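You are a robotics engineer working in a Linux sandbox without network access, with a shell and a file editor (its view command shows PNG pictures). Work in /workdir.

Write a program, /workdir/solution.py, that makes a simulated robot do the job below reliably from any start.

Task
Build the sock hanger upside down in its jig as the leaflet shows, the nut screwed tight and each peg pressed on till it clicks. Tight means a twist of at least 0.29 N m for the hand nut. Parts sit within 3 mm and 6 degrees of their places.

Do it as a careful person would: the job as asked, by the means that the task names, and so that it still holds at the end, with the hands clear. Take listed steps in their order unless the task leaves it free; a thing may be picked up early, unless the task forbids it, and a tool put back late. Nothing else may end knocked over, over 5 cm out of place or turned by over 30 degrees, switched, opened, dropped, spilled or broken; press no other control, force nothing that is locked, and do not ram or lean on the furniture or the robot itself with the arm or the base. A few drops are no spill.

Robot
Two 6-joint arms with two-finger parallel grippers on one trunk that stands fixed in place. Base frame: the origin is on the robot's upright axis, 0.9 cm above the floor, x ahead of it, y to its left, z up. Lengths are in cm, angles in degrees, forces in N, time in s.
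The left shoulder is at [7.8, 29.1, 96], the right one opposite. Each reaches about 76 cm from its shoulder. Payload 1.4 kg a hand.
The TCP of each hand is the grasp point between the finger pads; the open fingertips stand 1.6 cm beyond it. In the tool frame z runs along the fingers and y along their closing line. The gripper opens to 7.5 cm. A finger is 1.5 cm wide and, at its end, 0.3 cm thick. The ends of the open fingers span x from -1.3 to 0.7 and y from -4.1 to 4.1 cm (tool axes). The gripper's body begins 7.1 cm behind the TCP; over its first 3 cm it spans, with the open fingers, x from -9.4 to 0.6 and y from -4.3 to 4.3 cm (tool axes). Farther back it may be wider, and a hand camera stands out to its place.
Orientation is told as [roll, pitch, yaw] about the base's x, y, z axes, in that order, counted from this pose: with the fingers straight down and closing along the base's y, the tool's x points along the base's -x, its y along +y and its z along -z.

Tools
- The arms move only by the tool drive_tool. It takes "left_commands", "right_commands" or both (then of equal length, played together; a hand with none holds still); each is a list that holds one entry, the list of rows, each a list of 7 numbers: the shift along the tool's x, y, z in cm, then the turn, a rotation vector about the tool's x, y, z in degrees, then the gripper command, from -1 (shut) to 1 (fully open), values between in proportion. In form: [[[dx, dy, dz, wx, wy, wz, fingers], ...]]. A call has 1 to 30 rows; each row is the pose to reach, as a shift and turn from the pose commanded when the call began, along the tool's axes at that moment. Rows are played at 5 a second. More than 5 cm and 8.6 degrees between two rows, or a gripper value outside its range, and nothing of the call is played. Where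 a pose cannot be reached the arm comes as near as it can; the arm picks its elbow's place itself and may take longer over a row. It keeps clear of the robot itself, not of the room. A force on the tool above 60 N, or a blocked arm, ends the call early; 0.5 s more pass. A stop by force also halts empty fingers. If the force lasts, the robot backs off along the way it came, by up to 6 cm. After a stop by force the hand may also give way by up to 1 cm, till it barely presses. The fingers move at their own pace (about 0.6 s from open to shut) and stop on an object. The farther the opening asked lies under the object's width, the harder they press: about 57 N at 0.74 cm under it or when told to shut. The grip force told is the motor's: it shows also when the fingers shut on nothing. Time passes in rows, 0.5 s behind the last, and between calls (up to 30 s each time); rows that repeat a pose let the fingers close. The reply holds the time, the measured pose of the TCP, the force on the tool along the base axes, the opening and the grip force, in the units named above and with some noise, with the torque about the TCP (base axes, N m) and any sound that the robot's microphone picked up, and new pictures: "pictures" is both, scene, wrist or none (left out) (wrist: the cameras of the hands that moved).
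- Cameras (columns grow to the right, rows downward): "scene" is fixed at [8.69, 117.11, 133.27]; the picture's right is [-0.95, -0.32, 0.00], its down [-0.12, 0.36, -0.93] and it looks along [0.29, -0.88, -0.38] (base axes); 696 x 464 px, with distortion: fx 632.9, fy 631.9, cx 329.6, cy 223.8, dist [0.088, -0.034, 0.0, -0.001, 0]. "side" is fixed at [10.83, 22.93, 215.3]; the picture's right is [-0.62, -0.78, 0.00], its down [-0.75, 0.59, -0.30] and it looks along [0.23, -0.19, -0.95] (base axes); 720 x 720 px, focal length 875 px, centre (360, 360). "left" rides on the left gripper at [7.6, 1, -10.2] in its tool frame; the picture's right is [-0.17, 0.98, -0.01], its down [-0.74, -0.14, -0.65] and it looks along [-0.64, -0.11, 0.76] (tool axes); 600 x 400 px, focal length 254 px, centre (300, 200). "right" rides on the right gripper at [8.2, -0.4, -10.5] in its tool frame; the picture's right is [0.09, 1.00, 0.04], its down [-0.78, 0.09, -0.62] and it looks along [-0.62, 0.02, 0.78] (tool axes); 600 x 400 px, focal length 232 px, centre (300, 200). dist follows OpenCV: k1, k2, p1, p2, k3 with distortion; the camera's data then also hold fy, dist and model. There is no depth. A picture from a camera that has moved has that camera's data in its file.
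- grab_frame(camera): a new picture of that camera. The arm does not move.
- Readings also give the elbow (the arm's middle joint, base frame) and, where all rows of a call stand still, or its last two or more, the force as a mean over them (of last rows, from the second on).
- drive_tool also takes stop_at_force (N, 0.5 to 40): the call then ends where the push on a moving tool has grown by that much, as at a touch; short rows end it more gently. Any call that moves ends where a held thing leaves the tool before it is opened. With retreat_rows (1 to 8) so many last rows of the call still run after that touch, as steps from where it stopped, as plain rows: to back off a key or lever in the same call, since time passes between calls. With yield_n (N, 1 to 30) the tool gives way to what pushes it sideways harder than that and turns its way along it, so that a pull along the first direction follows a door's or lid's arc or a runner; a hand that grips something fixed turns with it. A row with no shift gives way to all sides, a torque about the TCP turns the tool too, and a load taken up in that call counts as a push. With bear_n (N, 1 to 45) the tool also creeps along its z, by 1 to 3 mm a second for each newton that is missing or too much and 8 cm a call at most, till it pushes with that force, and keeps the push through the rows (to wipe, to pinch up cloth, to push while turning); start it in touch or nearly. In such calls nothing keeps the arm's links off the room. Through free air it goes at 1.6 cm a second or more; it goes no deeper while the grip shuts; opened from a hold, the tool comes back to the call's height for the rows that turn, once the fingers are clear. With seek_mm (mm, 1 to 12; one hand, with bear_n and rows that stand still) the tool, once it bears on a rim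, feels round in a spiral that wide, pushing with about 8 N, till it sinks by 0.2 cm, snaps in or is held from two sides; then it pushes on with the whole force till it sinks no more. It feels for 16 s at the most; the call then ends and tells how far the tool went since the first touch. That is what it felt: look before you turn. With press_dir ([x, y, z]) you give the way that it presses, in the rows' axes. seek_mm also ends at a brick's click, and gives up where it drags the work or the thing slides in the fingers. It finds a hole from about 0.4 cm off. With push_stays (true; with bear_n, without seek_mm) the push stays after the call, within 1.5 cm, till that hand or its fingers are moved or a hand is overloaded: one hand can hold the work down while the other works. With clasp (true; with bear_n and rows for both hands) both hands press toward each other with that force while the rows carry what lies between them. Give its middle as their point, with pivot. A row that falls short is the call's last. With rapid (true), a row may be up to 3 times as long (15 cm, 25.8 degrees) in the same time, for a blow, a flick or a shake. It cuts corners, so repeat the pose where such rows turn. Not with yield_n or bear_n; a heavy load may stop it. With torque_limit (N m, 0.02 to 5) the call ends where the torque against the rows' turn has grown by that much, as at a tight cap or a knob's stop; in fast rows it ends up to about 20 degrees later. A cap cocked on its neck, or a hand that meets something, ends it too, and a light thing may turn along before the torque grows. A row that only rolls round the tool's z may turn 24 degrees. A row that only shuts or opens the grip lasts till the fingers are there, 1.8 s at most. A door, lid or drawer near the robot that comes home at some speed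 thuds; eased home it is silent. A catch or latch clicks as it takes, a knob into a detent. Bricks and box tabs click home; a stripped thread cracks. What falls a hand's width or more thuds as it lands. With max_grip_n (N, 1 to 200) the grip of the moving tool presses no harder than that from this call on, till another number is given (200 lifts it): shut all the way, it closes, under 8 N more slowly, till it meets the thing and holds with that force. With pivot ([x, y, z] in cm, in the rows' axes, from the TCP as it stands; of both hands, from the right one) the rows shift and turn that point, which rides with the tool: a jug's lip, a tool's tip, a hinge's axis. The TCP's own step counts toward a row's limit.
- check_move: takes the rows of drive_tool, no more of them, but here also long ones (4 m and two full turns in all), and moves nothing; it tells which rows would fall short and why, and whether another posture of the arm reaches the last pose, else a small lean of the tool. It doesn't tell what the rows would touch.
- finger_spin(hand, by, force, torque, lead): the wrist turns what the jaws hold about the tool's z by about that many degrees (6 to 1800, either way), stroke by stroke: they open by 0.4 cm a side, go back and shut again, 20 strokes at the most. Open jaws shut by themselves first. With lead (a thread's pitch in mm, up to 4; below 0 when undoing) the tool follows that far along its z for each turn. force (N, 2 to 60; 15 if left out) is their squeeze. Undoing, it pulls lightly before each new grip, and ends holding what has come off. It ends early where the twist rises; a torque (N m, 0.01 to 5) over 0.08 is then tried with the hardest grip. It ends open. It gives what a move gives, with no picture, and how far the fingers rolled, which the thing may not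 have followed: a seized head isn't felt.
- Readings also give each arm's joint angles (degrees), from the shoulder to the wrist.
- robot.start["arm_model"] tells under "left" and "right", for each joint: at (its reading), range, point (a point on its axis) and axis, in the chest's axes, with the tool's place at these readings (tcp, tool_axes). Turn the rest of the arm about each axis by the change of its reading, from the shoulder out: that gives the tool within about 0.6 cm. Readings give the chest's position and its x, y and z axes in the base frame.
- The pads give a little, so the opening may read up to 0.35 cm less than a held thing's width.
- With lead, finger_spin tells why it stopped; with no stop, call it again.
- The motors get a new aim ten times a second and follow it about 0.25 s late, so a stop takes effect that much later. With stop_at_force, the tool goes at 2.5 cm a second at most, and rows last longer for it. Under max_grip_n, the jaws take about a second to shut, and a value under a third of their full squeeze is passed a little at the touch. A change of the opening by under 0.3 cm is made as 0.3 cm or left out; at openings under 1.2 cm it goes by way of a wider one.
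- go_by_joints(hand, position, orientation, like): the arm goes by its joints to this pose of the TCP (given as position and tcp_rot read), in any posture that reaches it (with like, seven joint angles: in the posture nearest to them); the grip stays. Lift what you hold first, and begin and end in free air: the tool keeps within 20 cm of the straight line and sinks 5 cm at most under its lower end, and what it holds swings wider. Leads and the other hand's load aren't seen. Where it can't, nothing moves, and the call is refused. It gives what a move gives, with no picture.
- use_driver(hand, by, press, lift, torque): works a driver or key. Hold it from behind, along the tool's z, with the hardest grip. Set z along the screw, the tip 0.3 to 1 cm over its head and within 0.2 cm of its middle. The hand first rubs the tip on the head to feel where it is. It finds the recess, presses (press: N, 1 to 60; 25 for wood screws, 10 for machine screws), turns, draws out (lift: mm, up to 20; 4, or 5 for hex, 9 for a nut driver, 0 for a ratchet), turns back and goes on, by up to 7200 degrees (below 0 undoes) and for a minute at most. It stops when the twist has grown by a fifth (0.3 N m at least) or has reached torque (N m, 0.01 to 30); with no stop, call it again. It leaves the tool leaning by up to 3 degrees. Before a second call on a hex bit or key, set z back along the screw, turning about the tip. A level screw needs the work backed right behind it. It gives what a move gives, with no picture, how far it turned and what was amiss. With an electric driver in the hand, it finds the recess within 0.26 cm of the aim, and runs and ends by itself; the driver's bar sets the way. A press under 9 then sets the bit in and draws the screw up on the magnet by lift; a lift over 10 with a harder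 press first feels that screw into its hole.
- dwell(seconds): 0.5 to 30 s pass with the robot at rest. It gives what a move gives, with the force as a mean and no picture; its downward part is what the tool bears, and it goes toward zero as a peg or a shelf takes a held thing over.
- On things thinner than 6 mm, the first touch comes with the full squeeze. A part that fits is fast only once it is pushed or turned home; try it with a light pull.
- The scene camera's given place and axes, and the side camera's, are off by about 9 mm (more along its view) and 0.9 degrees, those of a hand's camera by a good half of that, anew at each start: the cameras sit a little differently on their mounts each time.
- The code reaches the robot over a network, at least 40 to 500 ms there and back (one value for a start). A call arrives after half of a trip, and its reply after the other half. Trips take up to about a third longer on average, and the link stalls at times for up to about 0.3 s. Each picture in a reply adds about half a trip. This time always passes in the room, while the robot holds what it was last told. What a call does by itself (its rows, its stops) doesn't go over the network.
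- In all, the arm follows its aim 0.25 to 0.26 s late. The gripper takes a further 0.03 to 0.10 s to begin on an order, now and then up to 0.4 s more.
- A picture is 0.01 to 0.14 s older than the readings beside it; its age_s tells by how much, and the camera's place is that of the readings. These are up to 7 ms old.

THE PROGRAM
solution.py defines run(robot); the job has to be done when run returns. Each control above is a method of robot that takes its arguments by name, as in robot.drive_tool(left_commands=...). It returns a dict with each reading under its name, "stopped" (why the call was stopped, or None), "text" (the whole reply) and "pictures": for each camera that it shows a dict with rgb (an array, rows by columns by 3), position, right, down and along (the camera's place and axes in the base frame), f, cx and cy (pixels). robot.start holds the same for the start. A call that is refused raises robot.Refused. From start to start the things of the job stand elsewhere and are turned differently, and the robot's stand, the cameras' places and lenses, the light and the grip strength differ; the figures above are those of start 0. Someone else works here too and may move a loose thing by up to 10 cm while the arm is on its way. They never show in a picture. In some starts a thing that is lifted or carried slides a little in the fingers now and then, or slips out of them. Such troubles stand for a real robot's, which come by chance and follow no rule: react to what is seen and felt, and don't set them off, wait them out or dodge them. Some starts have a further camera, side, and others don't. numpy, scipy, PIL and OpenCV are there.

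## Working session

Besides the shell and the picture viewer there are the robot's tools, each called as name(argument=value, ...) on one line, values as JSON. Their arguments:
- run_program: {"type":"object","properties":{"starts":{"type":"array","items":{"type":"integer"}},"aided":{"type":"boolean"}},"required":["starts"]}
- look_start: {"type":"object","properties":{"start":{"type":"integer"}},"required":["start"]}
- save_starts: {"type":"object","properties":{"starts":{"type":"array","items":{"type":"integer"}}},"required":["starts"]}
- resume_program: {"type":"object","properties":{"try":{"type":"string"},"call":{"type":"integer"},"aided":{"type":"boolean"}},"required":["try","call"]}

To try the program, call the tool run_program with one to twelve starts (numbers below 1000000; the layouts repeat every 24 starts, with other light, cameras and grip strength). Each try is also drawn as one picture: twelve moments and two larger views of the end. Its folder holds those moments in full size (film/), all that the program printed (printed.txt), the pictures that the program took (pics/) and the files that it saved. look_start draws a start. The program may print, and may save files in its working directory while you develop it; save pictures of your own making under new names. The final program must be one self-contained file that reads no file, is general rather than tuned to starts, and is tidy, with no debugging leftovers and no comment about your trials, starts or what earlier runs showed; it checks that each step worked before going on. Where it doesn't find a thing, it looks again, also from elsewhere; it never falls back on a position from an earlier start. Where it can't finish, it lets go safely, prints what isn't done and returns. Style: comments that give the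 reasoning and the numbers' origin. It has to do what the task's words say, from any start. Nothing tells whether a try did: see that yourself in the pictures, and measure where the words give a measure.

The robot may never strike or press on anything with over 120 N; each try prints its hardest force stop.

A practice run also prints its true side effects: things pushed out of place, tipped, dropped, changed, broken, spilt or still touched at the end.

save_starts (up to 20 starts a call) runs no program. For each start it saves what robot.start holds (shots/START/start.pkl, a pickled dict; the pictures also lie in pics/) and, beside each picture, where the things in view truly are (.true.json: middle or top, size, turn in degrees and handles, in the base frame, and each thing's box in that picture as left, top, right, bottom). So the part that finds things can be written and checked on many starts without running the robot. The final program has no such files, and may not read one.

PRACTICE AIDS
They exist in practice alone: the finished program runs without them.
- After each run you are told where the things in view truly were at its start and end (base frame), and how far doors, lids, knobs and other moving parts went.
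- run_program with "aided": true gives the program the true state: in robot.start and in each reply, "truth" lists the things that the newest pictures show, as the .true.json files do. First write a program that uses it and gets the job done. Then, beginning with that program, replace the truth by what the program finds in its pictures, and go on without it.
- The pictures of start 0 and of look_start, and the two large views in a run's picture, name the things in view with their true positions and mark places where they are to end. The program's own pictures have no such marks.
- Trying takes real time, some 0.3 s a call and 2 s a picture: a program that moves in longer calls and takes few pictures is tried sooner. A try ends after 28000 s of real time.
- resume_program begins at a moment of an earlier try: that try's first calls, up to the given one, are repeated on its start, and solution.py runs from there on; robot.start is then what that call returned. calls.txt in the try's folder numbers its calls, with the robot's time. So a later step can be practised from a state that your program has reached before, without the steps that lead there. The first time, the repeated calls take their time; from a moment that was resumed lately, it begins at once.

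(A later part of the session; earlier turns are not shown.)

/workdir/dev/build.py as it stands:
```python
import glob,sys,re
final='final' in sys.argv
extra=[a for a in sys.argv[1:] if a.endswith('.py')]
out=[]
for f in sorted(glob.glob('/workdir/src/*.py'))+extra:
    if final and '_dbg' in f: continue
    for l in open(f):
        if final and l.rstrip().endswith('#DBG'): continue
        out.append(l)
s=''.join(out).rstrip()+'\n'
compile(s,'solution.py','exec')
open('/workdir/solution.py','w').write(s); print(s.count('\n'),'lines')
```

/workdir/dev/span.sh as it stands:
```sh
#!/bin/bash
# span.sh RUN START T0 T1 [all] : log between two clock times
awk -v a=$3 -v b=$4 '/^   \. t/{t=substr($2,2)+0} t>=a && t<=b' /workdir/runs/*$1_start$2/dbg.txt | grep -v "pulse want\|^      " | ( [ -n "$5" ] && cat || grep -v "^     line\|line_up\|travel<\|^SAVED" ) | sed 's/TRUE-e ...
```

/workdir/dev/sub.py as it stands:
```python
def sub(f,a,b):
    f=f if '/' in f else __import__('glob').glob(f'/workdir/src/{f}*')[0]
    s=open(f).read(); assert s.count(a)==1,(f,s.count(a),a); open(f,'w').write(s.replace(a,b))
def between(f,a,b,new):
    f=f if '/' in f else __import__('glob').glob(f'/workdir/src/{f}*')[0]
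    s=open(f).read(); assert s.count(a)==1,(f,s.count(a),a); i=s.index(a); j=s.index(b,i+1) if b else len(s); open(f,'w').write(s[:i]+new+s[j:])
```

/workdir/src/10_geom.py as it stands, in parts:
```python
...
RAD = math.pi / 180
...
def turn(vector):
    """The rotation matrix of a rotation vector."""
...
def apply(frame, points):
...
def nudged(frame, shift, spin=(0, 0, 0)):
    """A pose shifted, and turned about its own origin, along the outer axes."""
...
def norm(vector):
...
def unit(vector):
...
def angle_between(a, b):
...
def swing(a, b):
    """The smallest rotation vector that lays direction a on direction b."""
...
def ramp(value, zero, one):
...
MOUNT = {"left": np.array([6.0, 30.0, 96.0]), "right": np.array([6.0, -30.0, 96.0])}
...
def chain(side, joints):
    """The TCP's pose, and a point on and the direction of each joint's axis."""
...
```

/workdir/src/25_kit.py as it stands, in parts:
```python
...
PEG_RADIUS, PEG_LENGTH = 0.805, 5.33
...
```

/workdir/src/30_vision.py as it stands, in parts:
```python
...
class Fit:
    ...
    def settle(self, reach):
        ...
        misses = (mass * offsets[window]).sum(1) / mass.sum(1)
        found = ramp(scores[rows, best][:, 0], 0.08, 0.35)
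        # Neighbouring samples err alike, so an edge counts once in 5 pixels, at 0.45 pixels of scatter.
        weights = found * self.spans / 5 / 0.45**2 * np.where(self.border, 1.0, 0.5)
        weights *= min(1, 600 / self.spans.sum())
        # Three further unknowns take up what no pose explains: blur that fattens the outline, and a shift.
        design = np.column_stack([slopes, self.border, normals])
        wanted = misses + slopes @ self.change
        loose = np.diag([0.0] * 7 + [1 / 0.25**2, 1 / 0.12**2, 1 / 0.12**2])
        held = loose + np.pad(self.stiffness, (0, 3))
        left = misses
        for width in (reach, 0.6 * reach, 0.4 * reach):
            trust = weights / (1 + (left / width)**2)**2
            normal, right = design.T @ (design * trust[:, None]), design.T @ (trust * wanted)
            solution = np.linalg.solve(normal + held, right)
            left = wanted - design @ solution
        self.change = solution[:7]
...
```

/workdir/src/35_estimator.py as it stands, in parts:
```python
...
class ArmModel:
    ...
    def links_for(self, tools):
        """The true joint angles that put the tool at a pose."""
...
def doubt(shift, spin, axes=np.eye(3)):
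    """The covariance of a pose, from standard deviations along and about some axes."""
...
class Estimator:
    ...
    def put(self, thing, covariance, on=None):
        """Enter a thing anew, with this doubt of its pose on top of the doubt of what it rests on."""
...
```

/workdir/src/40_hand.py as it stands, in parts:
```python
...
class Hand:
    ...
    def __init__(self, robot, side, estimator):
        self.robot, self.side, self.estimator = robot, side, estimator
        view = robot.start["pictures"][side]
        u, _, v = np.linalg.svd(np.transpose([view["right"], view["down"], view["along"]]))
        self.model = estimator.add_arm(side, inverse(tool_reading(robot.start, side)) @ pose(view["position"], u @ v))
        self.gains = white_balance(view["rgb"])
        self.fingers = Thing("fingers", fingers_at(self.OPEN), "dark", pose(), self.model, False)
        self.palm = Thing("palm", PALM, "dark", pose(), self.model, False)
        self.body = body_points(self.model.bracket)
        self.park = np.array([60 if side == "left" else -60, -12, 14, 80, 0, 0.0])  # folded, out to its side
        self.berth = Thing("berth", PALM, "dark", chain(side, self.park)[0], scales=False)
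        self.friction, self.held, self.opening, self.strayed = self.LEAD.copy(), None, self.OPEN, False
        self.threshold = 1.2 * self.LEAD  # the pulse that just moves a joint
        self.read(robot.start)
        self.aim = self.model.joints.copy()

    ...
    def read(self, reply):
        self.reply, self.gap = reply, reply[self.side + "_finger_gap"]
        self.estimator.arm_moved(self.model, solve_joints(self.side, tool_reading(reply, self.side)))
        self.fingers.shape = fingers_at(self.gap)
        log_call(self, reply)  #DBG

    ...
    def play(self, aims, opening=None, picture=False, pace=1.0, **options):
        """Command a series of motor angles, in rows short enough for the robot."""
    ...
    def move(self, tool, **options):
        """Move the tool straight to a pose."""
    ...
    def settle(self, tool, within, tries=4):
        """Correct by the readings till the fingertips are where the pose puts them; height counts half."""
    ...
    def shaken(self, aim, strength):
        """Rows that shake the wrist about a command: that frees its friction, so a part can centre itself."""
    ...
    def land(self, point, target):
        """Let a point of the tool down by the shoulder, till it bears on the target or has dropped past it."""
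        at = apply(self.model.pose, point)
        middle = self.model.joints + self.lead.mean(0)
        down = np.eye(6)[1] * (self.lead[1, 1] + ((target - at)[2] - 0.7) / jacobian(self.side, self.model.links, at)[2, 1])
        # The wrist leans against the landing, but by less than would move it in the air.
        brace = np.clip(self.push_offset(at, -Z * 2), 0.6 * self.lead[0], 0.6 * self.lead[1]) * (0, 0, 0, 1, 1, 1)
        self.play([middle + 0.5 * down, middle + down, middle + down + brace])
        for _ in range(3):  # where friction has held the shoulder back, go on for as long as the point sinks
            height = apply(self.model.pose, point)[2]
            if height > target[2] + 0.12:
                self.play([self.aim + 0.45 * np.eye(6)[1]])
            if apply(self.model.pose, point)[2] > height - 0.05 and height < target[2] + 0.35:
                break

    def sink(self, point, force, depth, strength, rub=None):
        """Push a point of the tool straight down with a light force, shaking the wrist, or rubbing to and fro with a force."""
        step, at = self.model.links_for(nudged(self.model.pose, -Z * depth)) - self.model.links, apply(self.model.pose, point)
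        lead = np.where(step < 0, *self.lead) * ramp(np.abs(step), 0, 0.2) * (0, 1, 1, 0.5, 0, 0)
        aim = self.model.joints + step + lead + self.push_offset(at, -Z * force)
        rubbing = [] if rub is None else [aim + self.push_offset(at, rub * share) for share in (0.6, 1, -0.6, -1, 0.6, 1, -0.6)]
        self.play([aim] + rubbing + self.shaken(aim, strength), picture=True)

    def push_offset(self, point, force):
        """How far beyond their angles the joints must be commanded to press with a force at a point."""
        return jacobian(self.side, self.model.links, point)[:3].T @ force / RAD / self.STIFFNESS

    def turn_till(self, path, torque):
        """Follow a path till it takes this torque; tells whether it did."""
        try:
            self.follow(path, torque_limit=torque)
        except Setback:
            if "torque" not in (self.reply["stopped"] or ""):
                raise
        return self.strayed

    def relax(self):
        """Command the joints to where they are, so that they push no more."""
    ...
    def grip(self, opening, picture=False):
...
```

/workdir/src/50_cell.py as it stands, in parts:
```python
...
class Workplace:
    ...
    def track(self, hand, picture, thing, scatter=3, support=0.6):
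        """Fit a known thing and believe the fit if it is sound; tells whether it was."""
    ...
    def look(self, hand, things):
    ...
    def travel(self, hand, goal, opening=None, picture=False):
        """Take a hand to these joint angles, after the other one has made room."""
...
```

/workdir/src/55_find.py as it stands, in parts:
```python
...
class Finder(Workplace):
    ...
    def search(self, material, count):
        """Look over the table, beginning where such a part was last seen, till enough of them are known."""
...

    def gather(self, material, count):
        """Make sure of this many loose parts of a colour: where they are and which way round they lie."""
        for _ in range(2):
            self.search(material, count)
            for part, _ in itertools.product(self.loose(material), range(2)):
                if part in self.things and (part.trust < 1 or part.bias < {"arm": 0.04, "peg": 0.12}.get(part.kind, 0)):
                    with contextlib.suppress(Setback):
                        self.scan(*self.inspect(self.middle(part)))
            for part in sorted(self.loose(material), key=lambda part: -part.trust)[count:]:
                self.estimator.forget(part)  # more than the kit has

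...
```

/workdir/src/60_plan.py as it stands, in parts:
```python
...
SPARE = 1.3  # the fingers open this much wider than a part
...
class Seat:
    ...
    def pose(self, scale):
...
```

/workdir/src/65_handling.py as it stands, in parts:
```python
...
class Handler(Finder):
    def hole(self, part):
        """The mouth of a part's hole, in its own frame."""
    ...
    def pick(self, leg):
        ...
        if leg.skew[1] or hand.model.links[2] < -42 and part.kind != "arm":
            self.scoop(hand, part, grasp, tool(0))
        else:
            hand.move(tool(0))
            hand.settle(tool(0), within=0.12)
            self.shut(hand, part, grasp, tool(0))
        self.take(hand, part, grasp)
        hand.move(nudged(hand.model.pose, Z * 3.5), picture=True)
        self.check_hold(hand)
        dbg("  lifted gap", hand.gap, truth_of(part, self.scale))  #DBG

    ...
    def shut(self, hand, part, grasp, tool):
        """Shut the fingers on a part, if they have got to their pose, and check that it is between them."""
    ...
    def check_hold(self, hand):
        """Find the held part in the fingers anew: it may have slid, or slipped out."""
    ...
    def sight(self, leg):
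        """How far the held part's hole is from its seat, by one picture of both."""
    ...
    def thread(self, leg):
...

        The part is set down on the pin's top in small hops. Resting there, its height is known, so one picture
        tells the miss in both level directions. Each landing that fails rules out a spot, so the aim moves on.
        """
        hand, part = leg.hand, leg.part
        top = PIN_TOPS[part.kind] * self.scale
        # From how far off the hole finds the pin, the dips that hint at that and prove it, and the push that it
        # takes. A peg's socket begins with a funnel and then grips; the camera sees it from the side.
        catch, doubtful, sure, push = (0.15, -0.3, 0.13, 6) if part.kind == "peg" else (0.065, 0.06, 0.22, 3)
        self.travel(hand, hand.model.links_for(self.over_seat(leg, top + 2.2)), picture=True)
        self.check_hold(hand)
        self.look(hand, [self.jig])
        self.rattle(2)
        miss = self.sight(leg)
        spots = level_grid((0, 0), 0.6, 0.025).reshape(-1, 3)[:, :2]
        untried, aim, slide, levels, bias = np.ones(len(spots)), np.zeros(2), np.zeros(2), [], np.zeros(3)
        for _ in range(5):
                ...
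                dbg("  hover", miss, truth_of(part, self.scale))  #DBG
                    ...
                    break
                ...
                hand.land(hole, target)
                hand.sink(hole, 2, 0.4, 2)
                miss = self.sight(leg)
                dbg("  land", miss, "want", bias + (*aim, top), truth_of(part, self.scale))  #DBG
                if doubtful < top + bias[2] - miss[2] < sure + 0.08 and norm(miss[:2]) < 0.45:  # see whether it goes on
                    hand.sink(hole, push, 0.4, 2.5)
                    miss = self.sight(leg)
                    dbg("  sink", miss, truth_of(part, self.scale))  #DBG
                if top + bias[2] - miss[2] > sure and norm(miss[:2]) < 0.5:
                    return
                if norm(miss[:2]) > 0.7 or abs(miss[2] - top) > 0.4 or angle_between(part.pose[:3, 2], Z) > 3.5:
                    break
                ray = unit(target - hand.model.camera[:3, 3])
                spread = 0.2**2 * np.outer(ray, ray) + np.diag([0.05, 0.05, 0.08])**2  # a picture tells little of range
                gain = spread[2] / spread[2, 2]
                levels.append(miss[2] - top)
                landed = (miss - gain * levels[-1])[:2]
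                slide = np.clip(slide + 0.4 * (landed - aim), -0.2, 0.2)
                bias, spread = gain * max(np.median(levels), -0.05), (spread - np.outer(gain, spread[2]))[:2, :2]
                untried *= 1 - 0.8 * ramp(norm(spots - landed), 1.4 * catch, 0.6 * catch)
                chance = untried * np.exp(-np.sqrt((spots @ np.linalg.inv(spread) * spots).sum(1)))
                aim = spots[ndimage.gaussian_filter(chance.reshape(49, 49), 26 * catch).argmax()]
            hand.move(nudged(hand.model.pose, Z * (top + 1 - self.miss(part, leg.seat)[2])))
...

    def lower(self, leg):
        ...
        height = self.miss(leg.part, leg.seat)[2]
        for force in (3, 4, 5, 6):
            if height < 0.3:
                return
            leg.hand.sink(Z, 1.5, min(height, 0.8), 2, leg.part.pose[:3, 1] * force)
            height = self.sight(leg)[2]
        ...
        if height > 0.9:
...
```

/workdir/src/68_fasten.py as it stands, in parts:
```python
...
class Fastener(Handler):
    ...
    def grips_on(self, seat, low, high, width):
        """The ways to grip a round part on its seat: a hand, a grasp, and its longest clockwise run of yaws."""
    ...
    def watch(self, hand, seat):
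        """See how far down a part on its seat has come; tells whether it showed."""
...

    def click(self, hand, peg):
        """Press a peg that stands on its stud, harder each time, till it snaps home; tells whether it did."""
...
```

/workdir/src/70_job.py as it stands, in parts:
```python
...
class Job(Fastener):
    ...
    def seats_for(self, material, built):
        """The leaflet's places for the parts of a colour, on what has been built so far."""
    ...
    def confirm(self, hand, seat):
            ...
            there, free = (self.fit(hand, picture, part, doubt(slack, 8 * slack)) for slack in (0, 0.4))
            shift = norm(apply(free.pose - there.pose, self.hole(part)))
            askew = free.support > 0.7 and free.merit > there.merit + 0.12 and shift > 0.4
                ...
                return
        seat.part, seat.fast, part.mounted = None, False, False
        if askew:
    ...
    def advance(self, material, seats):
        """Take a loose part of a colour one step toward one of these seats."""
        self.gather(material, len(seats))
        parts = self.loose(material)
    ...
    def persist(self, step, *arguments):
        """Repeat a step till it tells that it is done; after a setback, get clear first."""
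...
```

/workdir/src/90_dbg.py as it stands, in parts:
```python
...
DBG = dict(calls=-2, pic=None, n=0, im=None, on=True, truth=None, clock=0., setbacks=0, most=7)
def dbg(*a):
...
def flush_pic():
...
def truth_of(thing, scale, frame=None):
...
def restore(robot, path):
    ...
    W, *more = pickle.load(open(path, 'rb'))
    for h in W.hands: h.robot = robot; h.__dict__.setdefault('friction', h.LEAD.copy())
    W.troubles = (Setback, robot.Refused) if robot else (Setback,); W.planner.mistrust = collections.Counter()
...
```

View /workdir/pics/m.png

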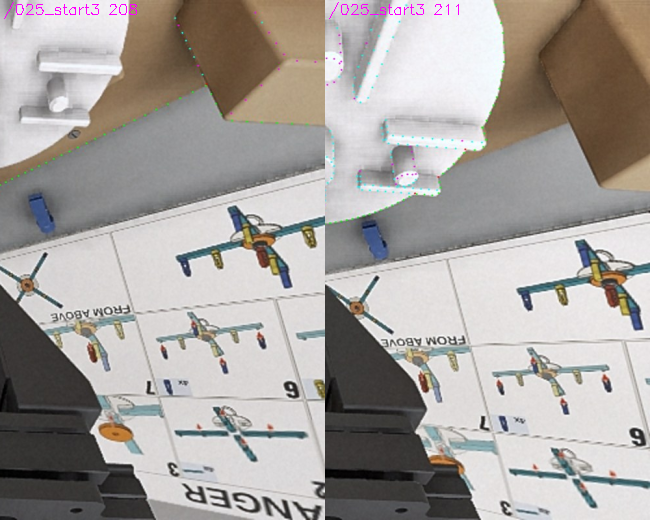

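```bash
cd /workdir && python - <<'E'
exec(open('/workdir/dev/sub.py').read())
sub('30','''        loose = np.diag([0.0] * 7 + [1 / 0.25**2, 1 / 0.12**2, 1 / 0.12**2])''','''        fattening = 0.25 if self.thing.holder is None or self.thing.slot is None else 1.0  # a held part errs alike each time
        loose = np.diag([0.0] * 7 + [1 / fattening**2, 1 / 0.12**2, 1 / 0.12**2])''')
between('40','    def sink(self','    def push_offset','''    def sink(self, point, force, depth, strength, rub=0):
        """Push a point of the tool straight down with a light force, shaking the wrist.

        With rub, it first rubs along the closing line with that force, and twists by as many degrees, while the push grows.
        """
        joints, tool, at = self.model.joints, self.model.pose, apply(self.model.pose, point)
        step = self.model.links_for(nudged(tool, -Z * depth)) - self.model.links
        lead = np.where(step < 0, *self.lead) * ramp(np.abs(step), 0, 0.2) * (0, 1, 1, 0.5, 0, 0)
        down, across = step + lead + self.push_offset(at, -Z * force), self.push_offset(at, tool[:3, 1] * rub)
        twist = self.model.links_for(pose(at, turn(Z * rub)) @ pose(-at) @ tool) - self.model.links
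        rubbing = [joints + down * (0.35 + 0.04 * row) + across * math.sin(1.3 * row) + twist * math.sin(0.8 * row) for row in range(16 * (rub > 0))]
        self.play(rubbing + [joints + down] + self.shaken(joints + down, strength), picture=True)

''')
sub('40','height < target[2] + 0.35:','height < target[2] + 0.6:')
sub('40','''        self.reply, self.gap = reply, reply[self.side + "_finger_gap"]
''','''        self.reply, self.gap = reply, reply[self.side + "_finger_gap"]
        self.heard_snap |= "snap" in reply["text"]
''')
sub('40','''        self.friction, self.held, self.opening, self.strayed = self.LEAD.copy(), None, self.OPEN, False
''','''        self.friction, self.held, self.opening = self.LEAD.copy(), None, self.OPEN
        self.strayed = self.heard_snap = False
''')
sub('40','''    def turn_till(self''','''    def strongest_push(self, point, force, leans):
        """The offsets that press down with a force, or None: the robot counts a tool that trails by 40 degrees as blocked.

        A push that leans outward, along the fingers, bends the soft wrist less.
        """
        outward = unit((point - MOUNT[self.side]) * (1, 1, 0))
        offsets = (self.push_offset(point, force * (outward * math.tan(lean * RAD) - Z)) for lean in leans)
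        return next((offset for offset in offsets if norm(offset @ chain(self.side, self.model.links)[2]) < 40), None)

    def turn_till(self''')
sub('65','''        for force in (3, 4, 5, 6):
            if height < 0.3:
                return
            leg.hand.sink(Z, 1.5, min(height, 0.8), 2, leg.part.pose[:3, 1] * force)''','''        for rub in (2.5, 3.5, 4.5, 5):
            if height < 0.35:
                return
            leg.hand.sink(apply(leg.part.frame, self.hole(leg.part)), 1.5, min(height, 0.8), 2, rub * (leg.part.kind == "arm"))''')
between('65','''                hand.sink(hole, 2, 0.4, 2)''','''                untried *=''','''                hand.sink(hole, 2, 0.4, 2)
                miss = self.sight(leg)
                dbg("  land", miss, "want", bias + (*aim, top), truth_of(part, self.scale))  #DBG
                ray = unit(target - hand.model.camera[:3, 3])
                spread = 0.2**2 * np.outer(ray, ray) + np.diag([0.05, 0.05, 0.08])**2  # a picture tells little of range
                gain = spread[2] / spread[2, 2]
                if -0.05 < miss[2] - top < 0.8:
                    levels.append(miss[2] - top)
                    bias = gain * np.median(levels[-3:])
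                if doubtful < top + bias[2] - miss[2] < sure + 0.08 and norm((miss - bias)[:2]) < 0.45:  # see whether it goes on
                    hand.sink(hole, push, 0.4, 2.5)
                    miss = self.sight(leg)
                    dbg("  sink", miss, truth_of(part, self.scale))  #DBG
                if hand.heard_snap or top + bias[2] - miss[2] > sure and norm((miss - bias)[:2]) < 0.5:
                    return
                if norm((miss - bias)[:2]) > 0.7 or abs(top + bias[2] - miss[2]) > 0.4 or angle_between(part.pose[:3, 2], Z) > 3.5:
                    break
                landed = (miss - gain * (miss[2] - top))[:2]
                slide = np.clip(slide + 0.4 * (landed - aim), -0.2, 0.2)
                spread = (spread - np.outer(gain, spread[2]))[:2, :2]
''')
sub('65','''        self.check_hold(hand)
        self.look(hand, [self.jig])''','''        hand.heard_snap = False
        self.check_hold(hand)
        self.look(hand, [self.jig])''')
between('68','    def click(self',None,'''    def click(self, hand, peg, leans=(0,)):
        """Press a peg that stands on its stud, harder each time, till it snaps home; tells whether it did."""
        joints, start, foot = hand.model.joints, hand.model.pose, peg.position
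        # Push fits take up to 38 N, and about four fifths of the commanded force get past the joints' friction.
        offsets = [hand.strongest_push(foot, force, leans) for force in np.geomspace(9, 50, 16)]
        with contextlib.suppress(Setback):
            for offset in offsets:
                if offset is None or hand.heard_snap or norm((hand.model.pose - start)[:3, 3]) > 3.5:
                    break
                hand.play([joints + offset])
                dbg("  press %.0f" % (np.geomspace(9, 50, 16)[[o is offset for o in offsets].index(True)]), hand.reply[hand.side + "_force"], (hand.model.pose - start)[:3, 3], hand.heard_snap)  #DBG
        return hand.heard_snap

    def press_home(self, seat):
        """A level tool presses with only 20 N; for more, grip the peg anew from above, with the fingertips on its socket."""
        peg = seat.part
        hand, grasp, yaws = min(self.grips_on(seat, 1.5, 4.2, 2 * PEG_RADIUS), key=lambda grip: grip[1].cost + 1 / len(grip[2]))
        yaw, opening = yaws[len(yaws) // 2], grasp.width * self.scale + 2 * SPARE
        dbg("PRESS", hand.side, grasp.label, yaws[0], yaws[-1])  #DBG

        def tool(rise):  # a loose peg may lean on its stud
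            return pose(peg.position, turn(swing(Z, peg.pose[:3, 2])) @ turn(Z * yaw)) @ pose(Z * rise) @ grasp.tool

        self.travel(hand, hand.model.links_for(tool(5.5)), opening, picture=True)
        self.watch(hand, seat)
        hand.settle(tool(4.5), within=0.3)
        hand.settle(tool(0), within=0.16)
        self.shut(hand, peg, grasp, tool(0))
        if angle_between(peg.pose[:3, 2], Z) > 4:
            peg.frame = pose(peg.position, turn(swing(peg.pose[:3, 2], Z)) @ peg.pose[:3, :3])
            hand.move(tool(0))
        hand.heard_snap = False
        self.click(hand, peg, range(0, 25, 3))
        hand.relax()
        hand.grip(opening)
        hand.move(nudged(hand.model.pose, Z * 5.5), picture=True)
        return self.watch(hand, seat) and self.miss(peg, seat)[2] < 0.1 or hand.heard_snap
''')
between('70','''            shift = norm(apply(free.pose''','''        seat.part, seat.fast, part.mounted = None''','''            shift = norm(apply(free.pose, self.hole(part)) - apply(there.start, self.hole(part)))
            moved = free.support > 0.7 and free.merit > there.merit + 0.12
            askew = moved and shift > (0.7 if part.kind == "peg" else 0.4)
            dbg("  CONFIRM", "%.2f/%.2f %.2f/%.2f shift %.2f" % (there.support, free.support, there.merit, free.merit, shift), truth_of(part, self.scale))  #DBG
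            if askew and attempt:
                break
            if moved and not askew:
                part.frame = free.pose
                self.estimator.put(part, doubt(0.2, 3), seat.base)
            if not askew and self.track(hand, picture, part) or part.kind == "peg" and seat.fast:
                return
''')
sub('55','''    def gather(self, material, count):
        """Make sure of this many loose parts of a colour: where they are and which way round they lie."""
        for _ in range(2):
            self.search(material, count)''','''    def gather(self, material, count, enough=None):
        """Make sure of this many loose parts of a colour, or of enough to go on: where and which way round they lie."""
        for _ in range(2):
            self.search(material, enough or count)''')
sub('70','self.gather(material, len(seats))','self.gather(material, len(seats), 1)')
sub('90',"h.__dict__.setdefault('friction', h.LEAD.copy())","h.__dict__.setdefault('heard_snap', False)")
E
sed -n '/def thread/,/def lower/p' src/65_handling.py | tail -42
```

```text
        miss = self.sight(leg)
        spots = level_grid((0, 0), 0.6, 0.025).reshape(-1, 3)[:, :2]
        untried, aim, slide, levels, bias = np.ones(len(spots)), np.zeros(2), np.zeros(2), [], np.zeros(3)
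        for _ in range(5):
            for _ in range(3):
                hand.move(nudged(self.over_seat(leg, top + 0.6), bias), picture=True)
                miss = self.sight(leg)
                dbg("  hover", miss, truth_of(part, self.scale))  #DBG
                if norm((miss - bias)[:2]) < 0.4 and miss[2] < top + 1.2:
                    break
            for _ in range(6):
                hole = apply(part.frame, self.hole(part))
                target = apply(leg.seat.pose(self.scale), self.hole(part)) + bias + (*(aim - slide), top)
                hand.line_up(hole, target, catch / 2)
                hand.land(hole, target)
                hand.sink(hole, 2, 0.4, 2)
                miss = self.sight(leg)
                dbg("  land", miss, "want", bias + (*aim, top), truth_of(part, self.scale))  #DBG
                ray = unit(target - hand.model.camera[:3, 3])
                spread = 0.2**2 * np.outer(ray, ray) + np.diag([0.05, 0.05, 0.08])**2  # a picture tells little of range
                gain = spread[2] / spread[2, 2]
                if -0.05 < miss[2] - top < 0.8:
                    levels.append(miss[2] - top)
                    bias = gain * np.median(levels[-3:])
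                if doubtful < top + bias[2] - miss[2] < sure + 0.08 and norm((miss - bias)[:2]) < 0.45:  # see whether it goes on
                    hand.sink(hole, push, 0.4, 2.5)
                    miss = self.sight(leg)
                    dbg("  sink", miss, truth_of(part, self.scale))  #DBG
                if hand.heard_snap or top + bias[2] - miss[2] > sure and norm((miss - bias)[:2]) < 0.5:
                    return
                if norm((miss - bias)[:2]) > 0.7 or abs(top + bias[2] - miss[2]) > 0.4 or angle_between(part.pose[:3, 2], Z) > 3.5:
                    break
                landed = (miss - gain * (miss[2] - top))[:2]
                slide = np.clip(slide + 0.4 * (landed - aim), -0.2, 0.2)
                spread = (spread - np.outer(gain, spread[2]))[:2, :2]
                untried *= 1 - 0.8 * ramp(norm(spots - landed), 1.4 * catch, 0.6 * catch)
                chance = untried * np.exp(-np.sqrt((spots @ np.linalg.inv(spread) * spots).sum(1)))
                aim = spots[ndimage.gaussian_filter(chance.reshape(49, 49), 26 * catch).argmax()]
            hand.move(nudged(hand.model.pose, Z * (top + 1 - self.miss(part, leg.seat)[2])))
        raise Setback(f"the {part.kind} did not find its pin")

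    def lower(self, leg):
```

```bash
cd /workdir && python - <<'E'
exec(open('/workdir/dev/sub.py').read())
between('65','''                ray = unit(target - hand.model.camera[:3, 3])''','''                untried *=''','''                if doubtful < top + bias[2] - miss[2] < sure + 0.08 and norm(miss[:2]) < 0.45:  # see whether it goes on
                    hand.sink(hole, push, 0.4, 2.5)
                    miss = self.sight(leg)
                    dbg("  sink", miss, truth_of(part, self.scale))  #DBG
                if hand.heard_snap or top + bias[2] - miss[2] > sure and norm(miss[:2]) < 0.5:
                    return
                if norm(miss[:2]) > 0.7 or not -0.4 < miss[2] - top < 0.7:
                    break
                ray = unit(target - hand.model.camera[:3, 3])
                spread = 0.2**2 * np.outer(ray, ray) + np.diag([0.05, 0.05, 0.08])**2  # a picture tells little of range
                gain = spread[2] / spread[2, 2]
                levels.append(miss[2] - top)
                landed = (miss - gain * levels[-1])[:2]
                slide = np.clip(slide + 0.4 * (landed - aim), -0.2, 0.2)
                bias, spread = gain * max(np.median(levels[-4:]), -0.05), (spread - np.outer(gain, spread[2]))[:2, :2]
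''')
sub('65','''26 * catch).argmax()]
''','''26 * catch).argmax()]
                if angle_between(part.pose[:3, 2], Z) > 3.5:
                    break
''')
sub('65','(0.15, -0.3, 0.13, 6)','(0.15, -0.55, 0.13, 6)')
E
cat > dev/pegs.py <<'E'


def run(robot):
    job = Job(robot)
    try:
        job.persist(job.survey); job.persist(job.take_stock)
        seats = sorted(job.seats_for('teal', {}), key=lambda s: -min(norm(apply(s.pose(job.scale), X * 6) - m) for m in MOUNT.values()))
        job.seats['teal'] = seats[:2]
        job.persist(job.fill, 'teal')
        job.persist(job.fill, 'yellow')
        job.persist(job.fill, 'blue')
    finally:
        flush_pic()
E
python dev/build.py dev/pegs.py
```

```text
2508 lines
```

run_program(starts=[1,12], aided=true)

```text
start 1: the program ran to its end; ended at 499 s after 314 calls; force stops 1, the hardest at 60 N; side effects: none; picture: runs/027_start1/film.png
truly, at the start (base frame, cm): hanger arm middle [47.1, 7.4, 75.4], turned -170.0 degrees; hanger arm middle [66.1, 11.6, 75.4], turned 134.0 degrees; hanger arm middle [38.2, 17.1, 75.4], turned -74.0 degrees; hanger arm middle [64.8, 21.1, 75.4], turned 15.0 degrees; clamp disc middle [46.2, 17.2, 74.8], turned 146.0 degrees; swivel peg middle [52.9, -38.6, 76.0], turned -130.0 degrees; swivel peg middle [34.7, -40.1, 75.1], turned 57.0 degrees; swivel peg middle [63.2, -39.0, 75.1], turned 106.0 degrees; swivel peg middle [51.0, -54.4, 75.1], turned 52.0 degrees; swivel peg middle [52.5, -18.6, 76.1], turned -133.0 degrees; swivel peg middle [43.5, -49.8, 75.1], turned 167.0 degrees; swivel peg middle [42.4, -32.3, 76.0], turned 163.0 degrees; swivel peg middle [34.4, -51.4, 75.1], turned 88.0 degrees; hand nut middle [34.2, -25.4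, 75.7], turned -96.0 degrees; swivel peg middle [60.1, -29.7, 75.1], turned -86.0 degrees; pin board middle [47.8, -35.7, 75.2], turned -85.0 degrees
truly, at the end (base frame, cm): hanger arm middle [57.3, -15.7, 83.6], turned -43.0 degrees; hanger arm middle [56.9, -2.4, 83.6], turned 46.0 degrees; hanger arm middle [38.2, 17.1, 75.4], turned -74.0 degrees; hanger arm middle [65.0, 21.2, 75.4], turned 16.0 degrees; clamp disc middle [46.2, 17.2, 74.8], turned 146.0 degrees; swivel peg middle [56.3, -3.0, 86.5], turned -156.0 degrees; swivel peg middle [34.7, -40.1, 75.1], turned 57.0 degrees; swivel peg middle [63.2, -39.0, 75.1], turned 106.0 degrees; swivel peg middle [61.2, 2.1, 86.5], turned 167.0 degrees; swivel peg middle [52.5, -18.6, 76.1], turned -133.0 degrees; swivel peg middle [61.9, -19.9, 86.5], turned -103.0 degrees; swivel peg middle [56.7, -15.1, 86.5], turned -101.0 degrees; swivel peg middle [34.4, -51.4, 75.1], turned 88.0 degrees; hand nut middle [34.2, -25.4, 75.7], turned -96.0 degrees; swivel peg middle [60.1, -29.7, 75.1], turned -86.0 degrees; hanger hub middle [50.3, -9.3, 80.6], turned -88.0 degrees

start 12: the program ran to its end; ended at 599 s after 321 calls; force stops 0; side effects: none; picture: runs/027_start12/film.png
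truly, at the start (base frame, cm): hanger arm middle [43.6, 36.5, 75.0], turned -109.0 degrees; hanger arm middle [49.4, 30.6, 75.0], turned -94.0 degrees; hanger arm middle [57.4, 36.4, 75.0], turned -121.0 degrees; hanger arm middle [59.1, 18.1, 75.0], turned 173.0 degrees; clamp disc middle [67.1, 25.7, 74.3], turned 103.0 degrees; swivel peg middle [68.1, -29.8, 74.6], turned -121.0 degrees; swivel peg middle [68.6, -21.0, 74.6], turned 57.0 degrees; swivel peg middle [49.2, -6.9, 75.7], turned 161.0 degrees; swivel peg middle [42.2, -38.4, 74.6], turned 131.0 degrees; swivel peg middle [28.3, -24.0, 74.6], turned 167.0 degrees; swivel peg middle [40.6, -11.8, 74.6], turned 144.0 degrees; swivel peg middle [50.8, -14.8, 75.0], turned 103.0 degrees; swivel peg middle [37.0, 12.5, 74.6], turned 20.0 degrees; hand nut middle [61.6, -23.6, 75.2], turned -18.0 degrees; swivel peg middle [34.7, -35.2, 74.6], turned 173.0 degrees; hanger hub middle [52.4, 2.8, 80.1], turned -102.0 degrees
truly, at the end (base frame, cm): hanger arm middle [60.4, 7.7, 83.1], turned 31.0 degrees; hanger arm middle [49.1, 30.6, 75.0], turned -93.0 degrees; hanger arm middle [57.6, -5.1, 83.1], turned -56.0 degrees; hanger arm middle [59.1, 18.1, 75.0], turned 173.0 degrees; clamp disc middle [67.1, 25.7, 74.3], turned 103.0 degrees; swivel peg middle [68.1, -29.8, 74.6], turned -121.0 degrees; swivel peg middle [68.6, -21.0, 74.6], turned 57.0 degrees; swivel peg middle [49.2, -6.9, 75.7], turned 161.0 degrees; swivel peg middle [42.2, -38.4, 74.6], turned 131.0 degrees; swivel peg middle [57.2, -4.4, 86.0], turned -132.0 degrees; swivel peg middle [61.1, -10.3, 86.0], turned -177.0 degrees; swivel peg middle [59.7, 7.3, 86.0], turned 93.0 degrees; swivel peg middle [65.7, 11.0, 86.0], turned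 141.0 degrees; hand nut middle [61.6, -23.6, 75.2], turned -18.0 degrees; swivel peg middle [34.7, -35.2, 74.6], turned 173.0 degrees; hanger hub middle [52.4, 2.8, 80.1], turned -102.0 degrees
```

```bash
cd /workdir; python dev/brief.py 027 1; echo; python dev/brief.py 027 12
```

```text
  66 STOCK 1.054 
  66 v198  teal l x-2.4 y180 t12 s0/0 (47,7) c15.4 relay |T
  98 v203  teal r x-2.4 y0 t34 s-20/0 (55,16) c6.3 seat |hlC
 138 v212  teal l x-0.8 y-120 t44 s0/0 (66,12) c17.5 relay |T
 174 v217  teal r x-2.4 y0 t44 s0/0 (44,8) c1.9 seat |hllwC
 228 v230  yellow r x2.9 y180 t44 s0/0 (45,-33) c1.7 seat |hlslshhlsls(32)C
 312 v248  yellow r x2.9 y0 t-32 s0/0 (55,-36) c2.5 seat |hlsC
 355 v259  PRESS right (0, 1.5, 0, 34) 61 -2 |
 377 v261  blue r x2.9 y180 t12 s0/0 (46,-50) c2.8 seat |hls(28)C
 416 v271  blue r x2.9 y0 t-24 s20/0 (49,-56) c4.1 seat |hlsC
 463 v282  PRESS left (0, 1.5, 0, 42) -2 -51 |(35)

  72 STOCK 1.051 
  72 v197  teal l x-2.4 y180 t24 s0/0 (57,37) c11.5 relay |T
  96 v202  teal l x-2.4 y0 t44 s0/0 (52,32) c2.8 seat |h !the arm sits oddly in the fingers
 138 v212 !something lies on the spot
 153 v214  teal l x-2.4 y180 t-24 s0/0 (43,37) c3.2 seat |hlC
 195 v223  teal l x-2.4 y0 t44 s0/0 (56,36) c1.9 seat | !the arm sits oddly in the fingers
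 228 v233  teal l x-2.4 y0 t34 s0/0 (60,32) c1.5 seat |hlC
 256 v242  yellow l x3.7 y180 t24 s10/0 (52,-17) c8.3 seat |hls(13)C
 312 v253  yellow r x2.9 y0 t0 s-30/0 (32,-24) c8.0 seat |hls(16)C
 358 v263  blue l x2.9 y0 t24 s0/0 (34,12) c7.3 relay | !something lies on the spot
 397 v269  blue l x2.9 y0 t34 s0/0 (54,28) c9.0 relay |T
 418 v274  blue l x2.9 y0 t-12 s0/0 (56,29) c1.8 seat |h !the peg sits oddly in the fingers
 461 v285  blue l x2.9 y0 t-24 s0/0 (56,26) c1.5 seat |hhlsC
 503 v298  PRESS left (0, 1.5, 0, 42) 5 -37 |(25)
 529 v300  blue r x2.9 y180 t0 s0/0 (43,-13) c10.9 relay |T
 557 v305  blue r x2.9 y0 t-12 s0/0 (56,-34) c1.8 seat |hl(16)C
```

```bash
cd /workdir && wc -l src/*.py && dev/span.sh 027 1 350 380
```

```text
   144 src/10_geom.py
   105 src/20_shape.py
    61 src/25_kit.py
   270 src/30_vision.py
   180 src/35_estimator.py
   298 src/40_hand.py
   143 src/50_cell.py
   359 src/55_find.py
   286 src/60_plan.py
   255 src/65_handling.py
   105 src/68_fasten.py
   189 src/70_job.py
   100 src/90_dbg.py
  2495 total
 . t350.4 r click<mount<carry [54.15 -3.43 85.67] lag [-0.1 8.4 5.7 22.2 2.7 0.4] F [0.1, -0.7, 19.7] gap 1.6 
 press 22 [0.1, -0.7, 19.7] [-0.56 -0.23 -0.99] False
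 . t351.9 r relax<mount<carry [54.68 -3.19 86.48] lag [0.1 0.1 0.5 0.9 0.3 -0.3] F [4.9, 2.8, 1.3] gap 1.6 
 . t352.9 r relax<let_go<mount [54.75 -3.21 86.56] lag [-0. -0.3 -0.1 -0.1 0.1 -0.1] F [0.4, 0.6, -0.4] gap 1.6 
 . t354.1 r grip<let_go<mount [54.76 -3.23 86.57] lag [0. -0.3 -0.1 -0.1 0.2 -0.2] F [1.4, 0.0, -1.9] gap 2.9 
 . t355.4 r move<let_go [54.77 -3.17 90.51] lag [0. -1.6 -1.1 1.2 -0. -0. ] F [-1.2, -0.7, -4.3] gap 2.9 
 CONFIRM 0.89/0.92 0.69/0.74 shift 0.11 T [0.55 0.04 -0.09] tilt 2/0 foot [84.1, 89.9]
PRESS right (0, 1.5, 0, 34) 61 -2
 . t359.8 r move<settle [55.08 -2.93 92.11] lag [-0.6 2. 0.1 -1.2 1.2 -1.3] F [-1.0, 0.0, 3.2] gap 4.3 
 . t361.1 r move<settle [55.15 -2.95 87.58] lag [-0.7 1.8 0.6 -1.4 1.1 -1.1] F [0.6, 1.2, 3.6] gap 4.3 
 . t362.1 r pulse<settle<press_home [55.44 -3.17 87.73] lag [-0.1 -0.2 -0.1 0.2 0.7 -0.1] F [-3.1, -2.1, -0.3] gap 4.3 
 . t363.3 r pulse<settle<press_home [55.25 -3.17 87.63] lag [-0.1 -0. -0.3 -0.4 0.1 -0.1] F [-2.8, -1.1, 0.0] gap 4.3 
 at grasp err [-0.04 0.01 0.21] T [0.44 0.01 -0.14] tilt 2/2 foot [84.1, 89.9]
 . t364.5 r grip<shut<press_home [55.25 -3.16 87.65] lag [-0.1 -0.1 -0.2 -0.5 0.1 -0.1] F [-4.6, -3.1, 0.8] gap 1.13 
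 . t365.4 r click<press_home<fill [55.12 -3.16 87.45] lag [-0.1 3.4 2.1 4.9 0.5 0.1] F [2.0, 1.3, 6.7] gap 1.13 
 press 9 [2.0, 1.3, 6.7] [-0.13 -0. -0.2 ] False
 . t366.2 r click<press_home<fill [55.11 -3.2 87.4 ] lag [-0.1 3.8 2.4 5.5 0.5 0.2] F [2.2, 0.6, 8.6] gap 1.13 
 press 10 [2.2, 0.6, 8.6] [-0.14 -0.04 -0.25] False
 . t367.0 r click<press_home<fill [55.06 -3.25 87.33] lag [-0. 4.3 2.5 6.2 0.5 0.2] F [-2.5, -1.5, 8.9] gap 1.13 
 press 11 [-2.5, -1.5, 8.9] [-0.18 -0.09 -0.32] False
 . t367.7 r click<press_home<fill [55.05 -3.27 87.31] lag [0. 4.8 2.9 6.9 0.5 0.2] F [3.8, 1.2, 12.9] gap 1.13 
 press 13 [3.8, 1.2, 12.9] [-0.2 -0.11 -0.34] False
 . t368.5 r click<press_home<fill [54.93 -3.28 87.2 ] lag [-0.1 5.3 3.3 7.5 0.7 0.2] F [-3.3, -2.4, 10.8] gap 1.13 
 press 14 [-3.3, -2.4, 10.8] [-0.31 -0.12 -0.44] False
 . t369.3 r click<press_home<fill [54.89 -3.32 87.14] lag [-0.1 6. 3.6 8.5 0.7 0.3] F [-1.2, -0.4, 14.1] gap 1.13 
 press 16 [-1.2, -0.4, 14.1] [-0.35 -0.16 -0.51] False
 . t370.0 r click<press_home<fill [54.9 -3.34 87.04] lag [-0. 6.6 4.1 9.6 0.8 0.3] F [-1.6, -0.1, 15.1] gap 1.13 
 press 18 [-1.6, -0.1, 15.1] [-0.35 -0.18 -0.61] False
 . t370.8 r click<press_home<fill [54.83 -3.28 86.97] lag [-0.2 7.5 4.6 10.8 0.9 0.4] F [0.9, 0.2, 17.3] gap 1.13 
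 press 20 [0.9, 0.2, 17.3] [-0.42 -0.12 -0.67] False
 . t371.6 r click<press_home<fill [54.68 -3.4 86.67] lag [-0.1 8.3 4.8 12.1 1. 0.4] F [-0.1, 0.5, 19.2] gap 1.13 
 press 22 [-0.1, 0.5, 19.2] [-0.56 -0.24 -0.98] False
 . t372.6 r click<press_home<fill [55.07 -3.21 87.03] lag [-0.1 9.3 6.2 14.2 1.2 0.3] F [1.9, 0.9, 2.7] gap 1.13 stopped in row 1 (right hand): the force on the tool passed its limit at 60 N
 . t373.4 r resync<relax<press_home<fill [55.12 -3.22 87.08] lag [0. 0.2 -0.2 0.2 0. -0. ] F [0.5, 0.4, 1.5] gap 1.13 ['stops so far: 1, the hardest at 60 N']
 . t374.1 r relax<press_home<fill [55.18 -3.25 87.11] lag [0.1 -0.4 0. -0.2 -0. -0. ] F [-0.5, 0.6, -0.2] gap 1.13 ['stops so far: 1, the hardest at 60 N']
 . t375.3 r grip<press_home<fill [55.18 -3.24 87.11] lag [0.1 -0.4 0. -0.3 -0. -0. ] F [0.5, 1.4, -0.4] gap 4.33 ['stops so far: 1, the hardest at 60 N']
 . t377.1 r move<press_home [55.33 -3.25 92.16] lag [-0.3 1. -0.9 1.5 0.1 -0. ] F [-12.8, -5.8, -3.4] gap 4.33 ['stops so far: 1, the hardest at 60 N']
PICK peg blue right (2.85, -0.47, 180, 12) (0, 0) [46.24 -50.49 75.25] cost 2.8 seat
```

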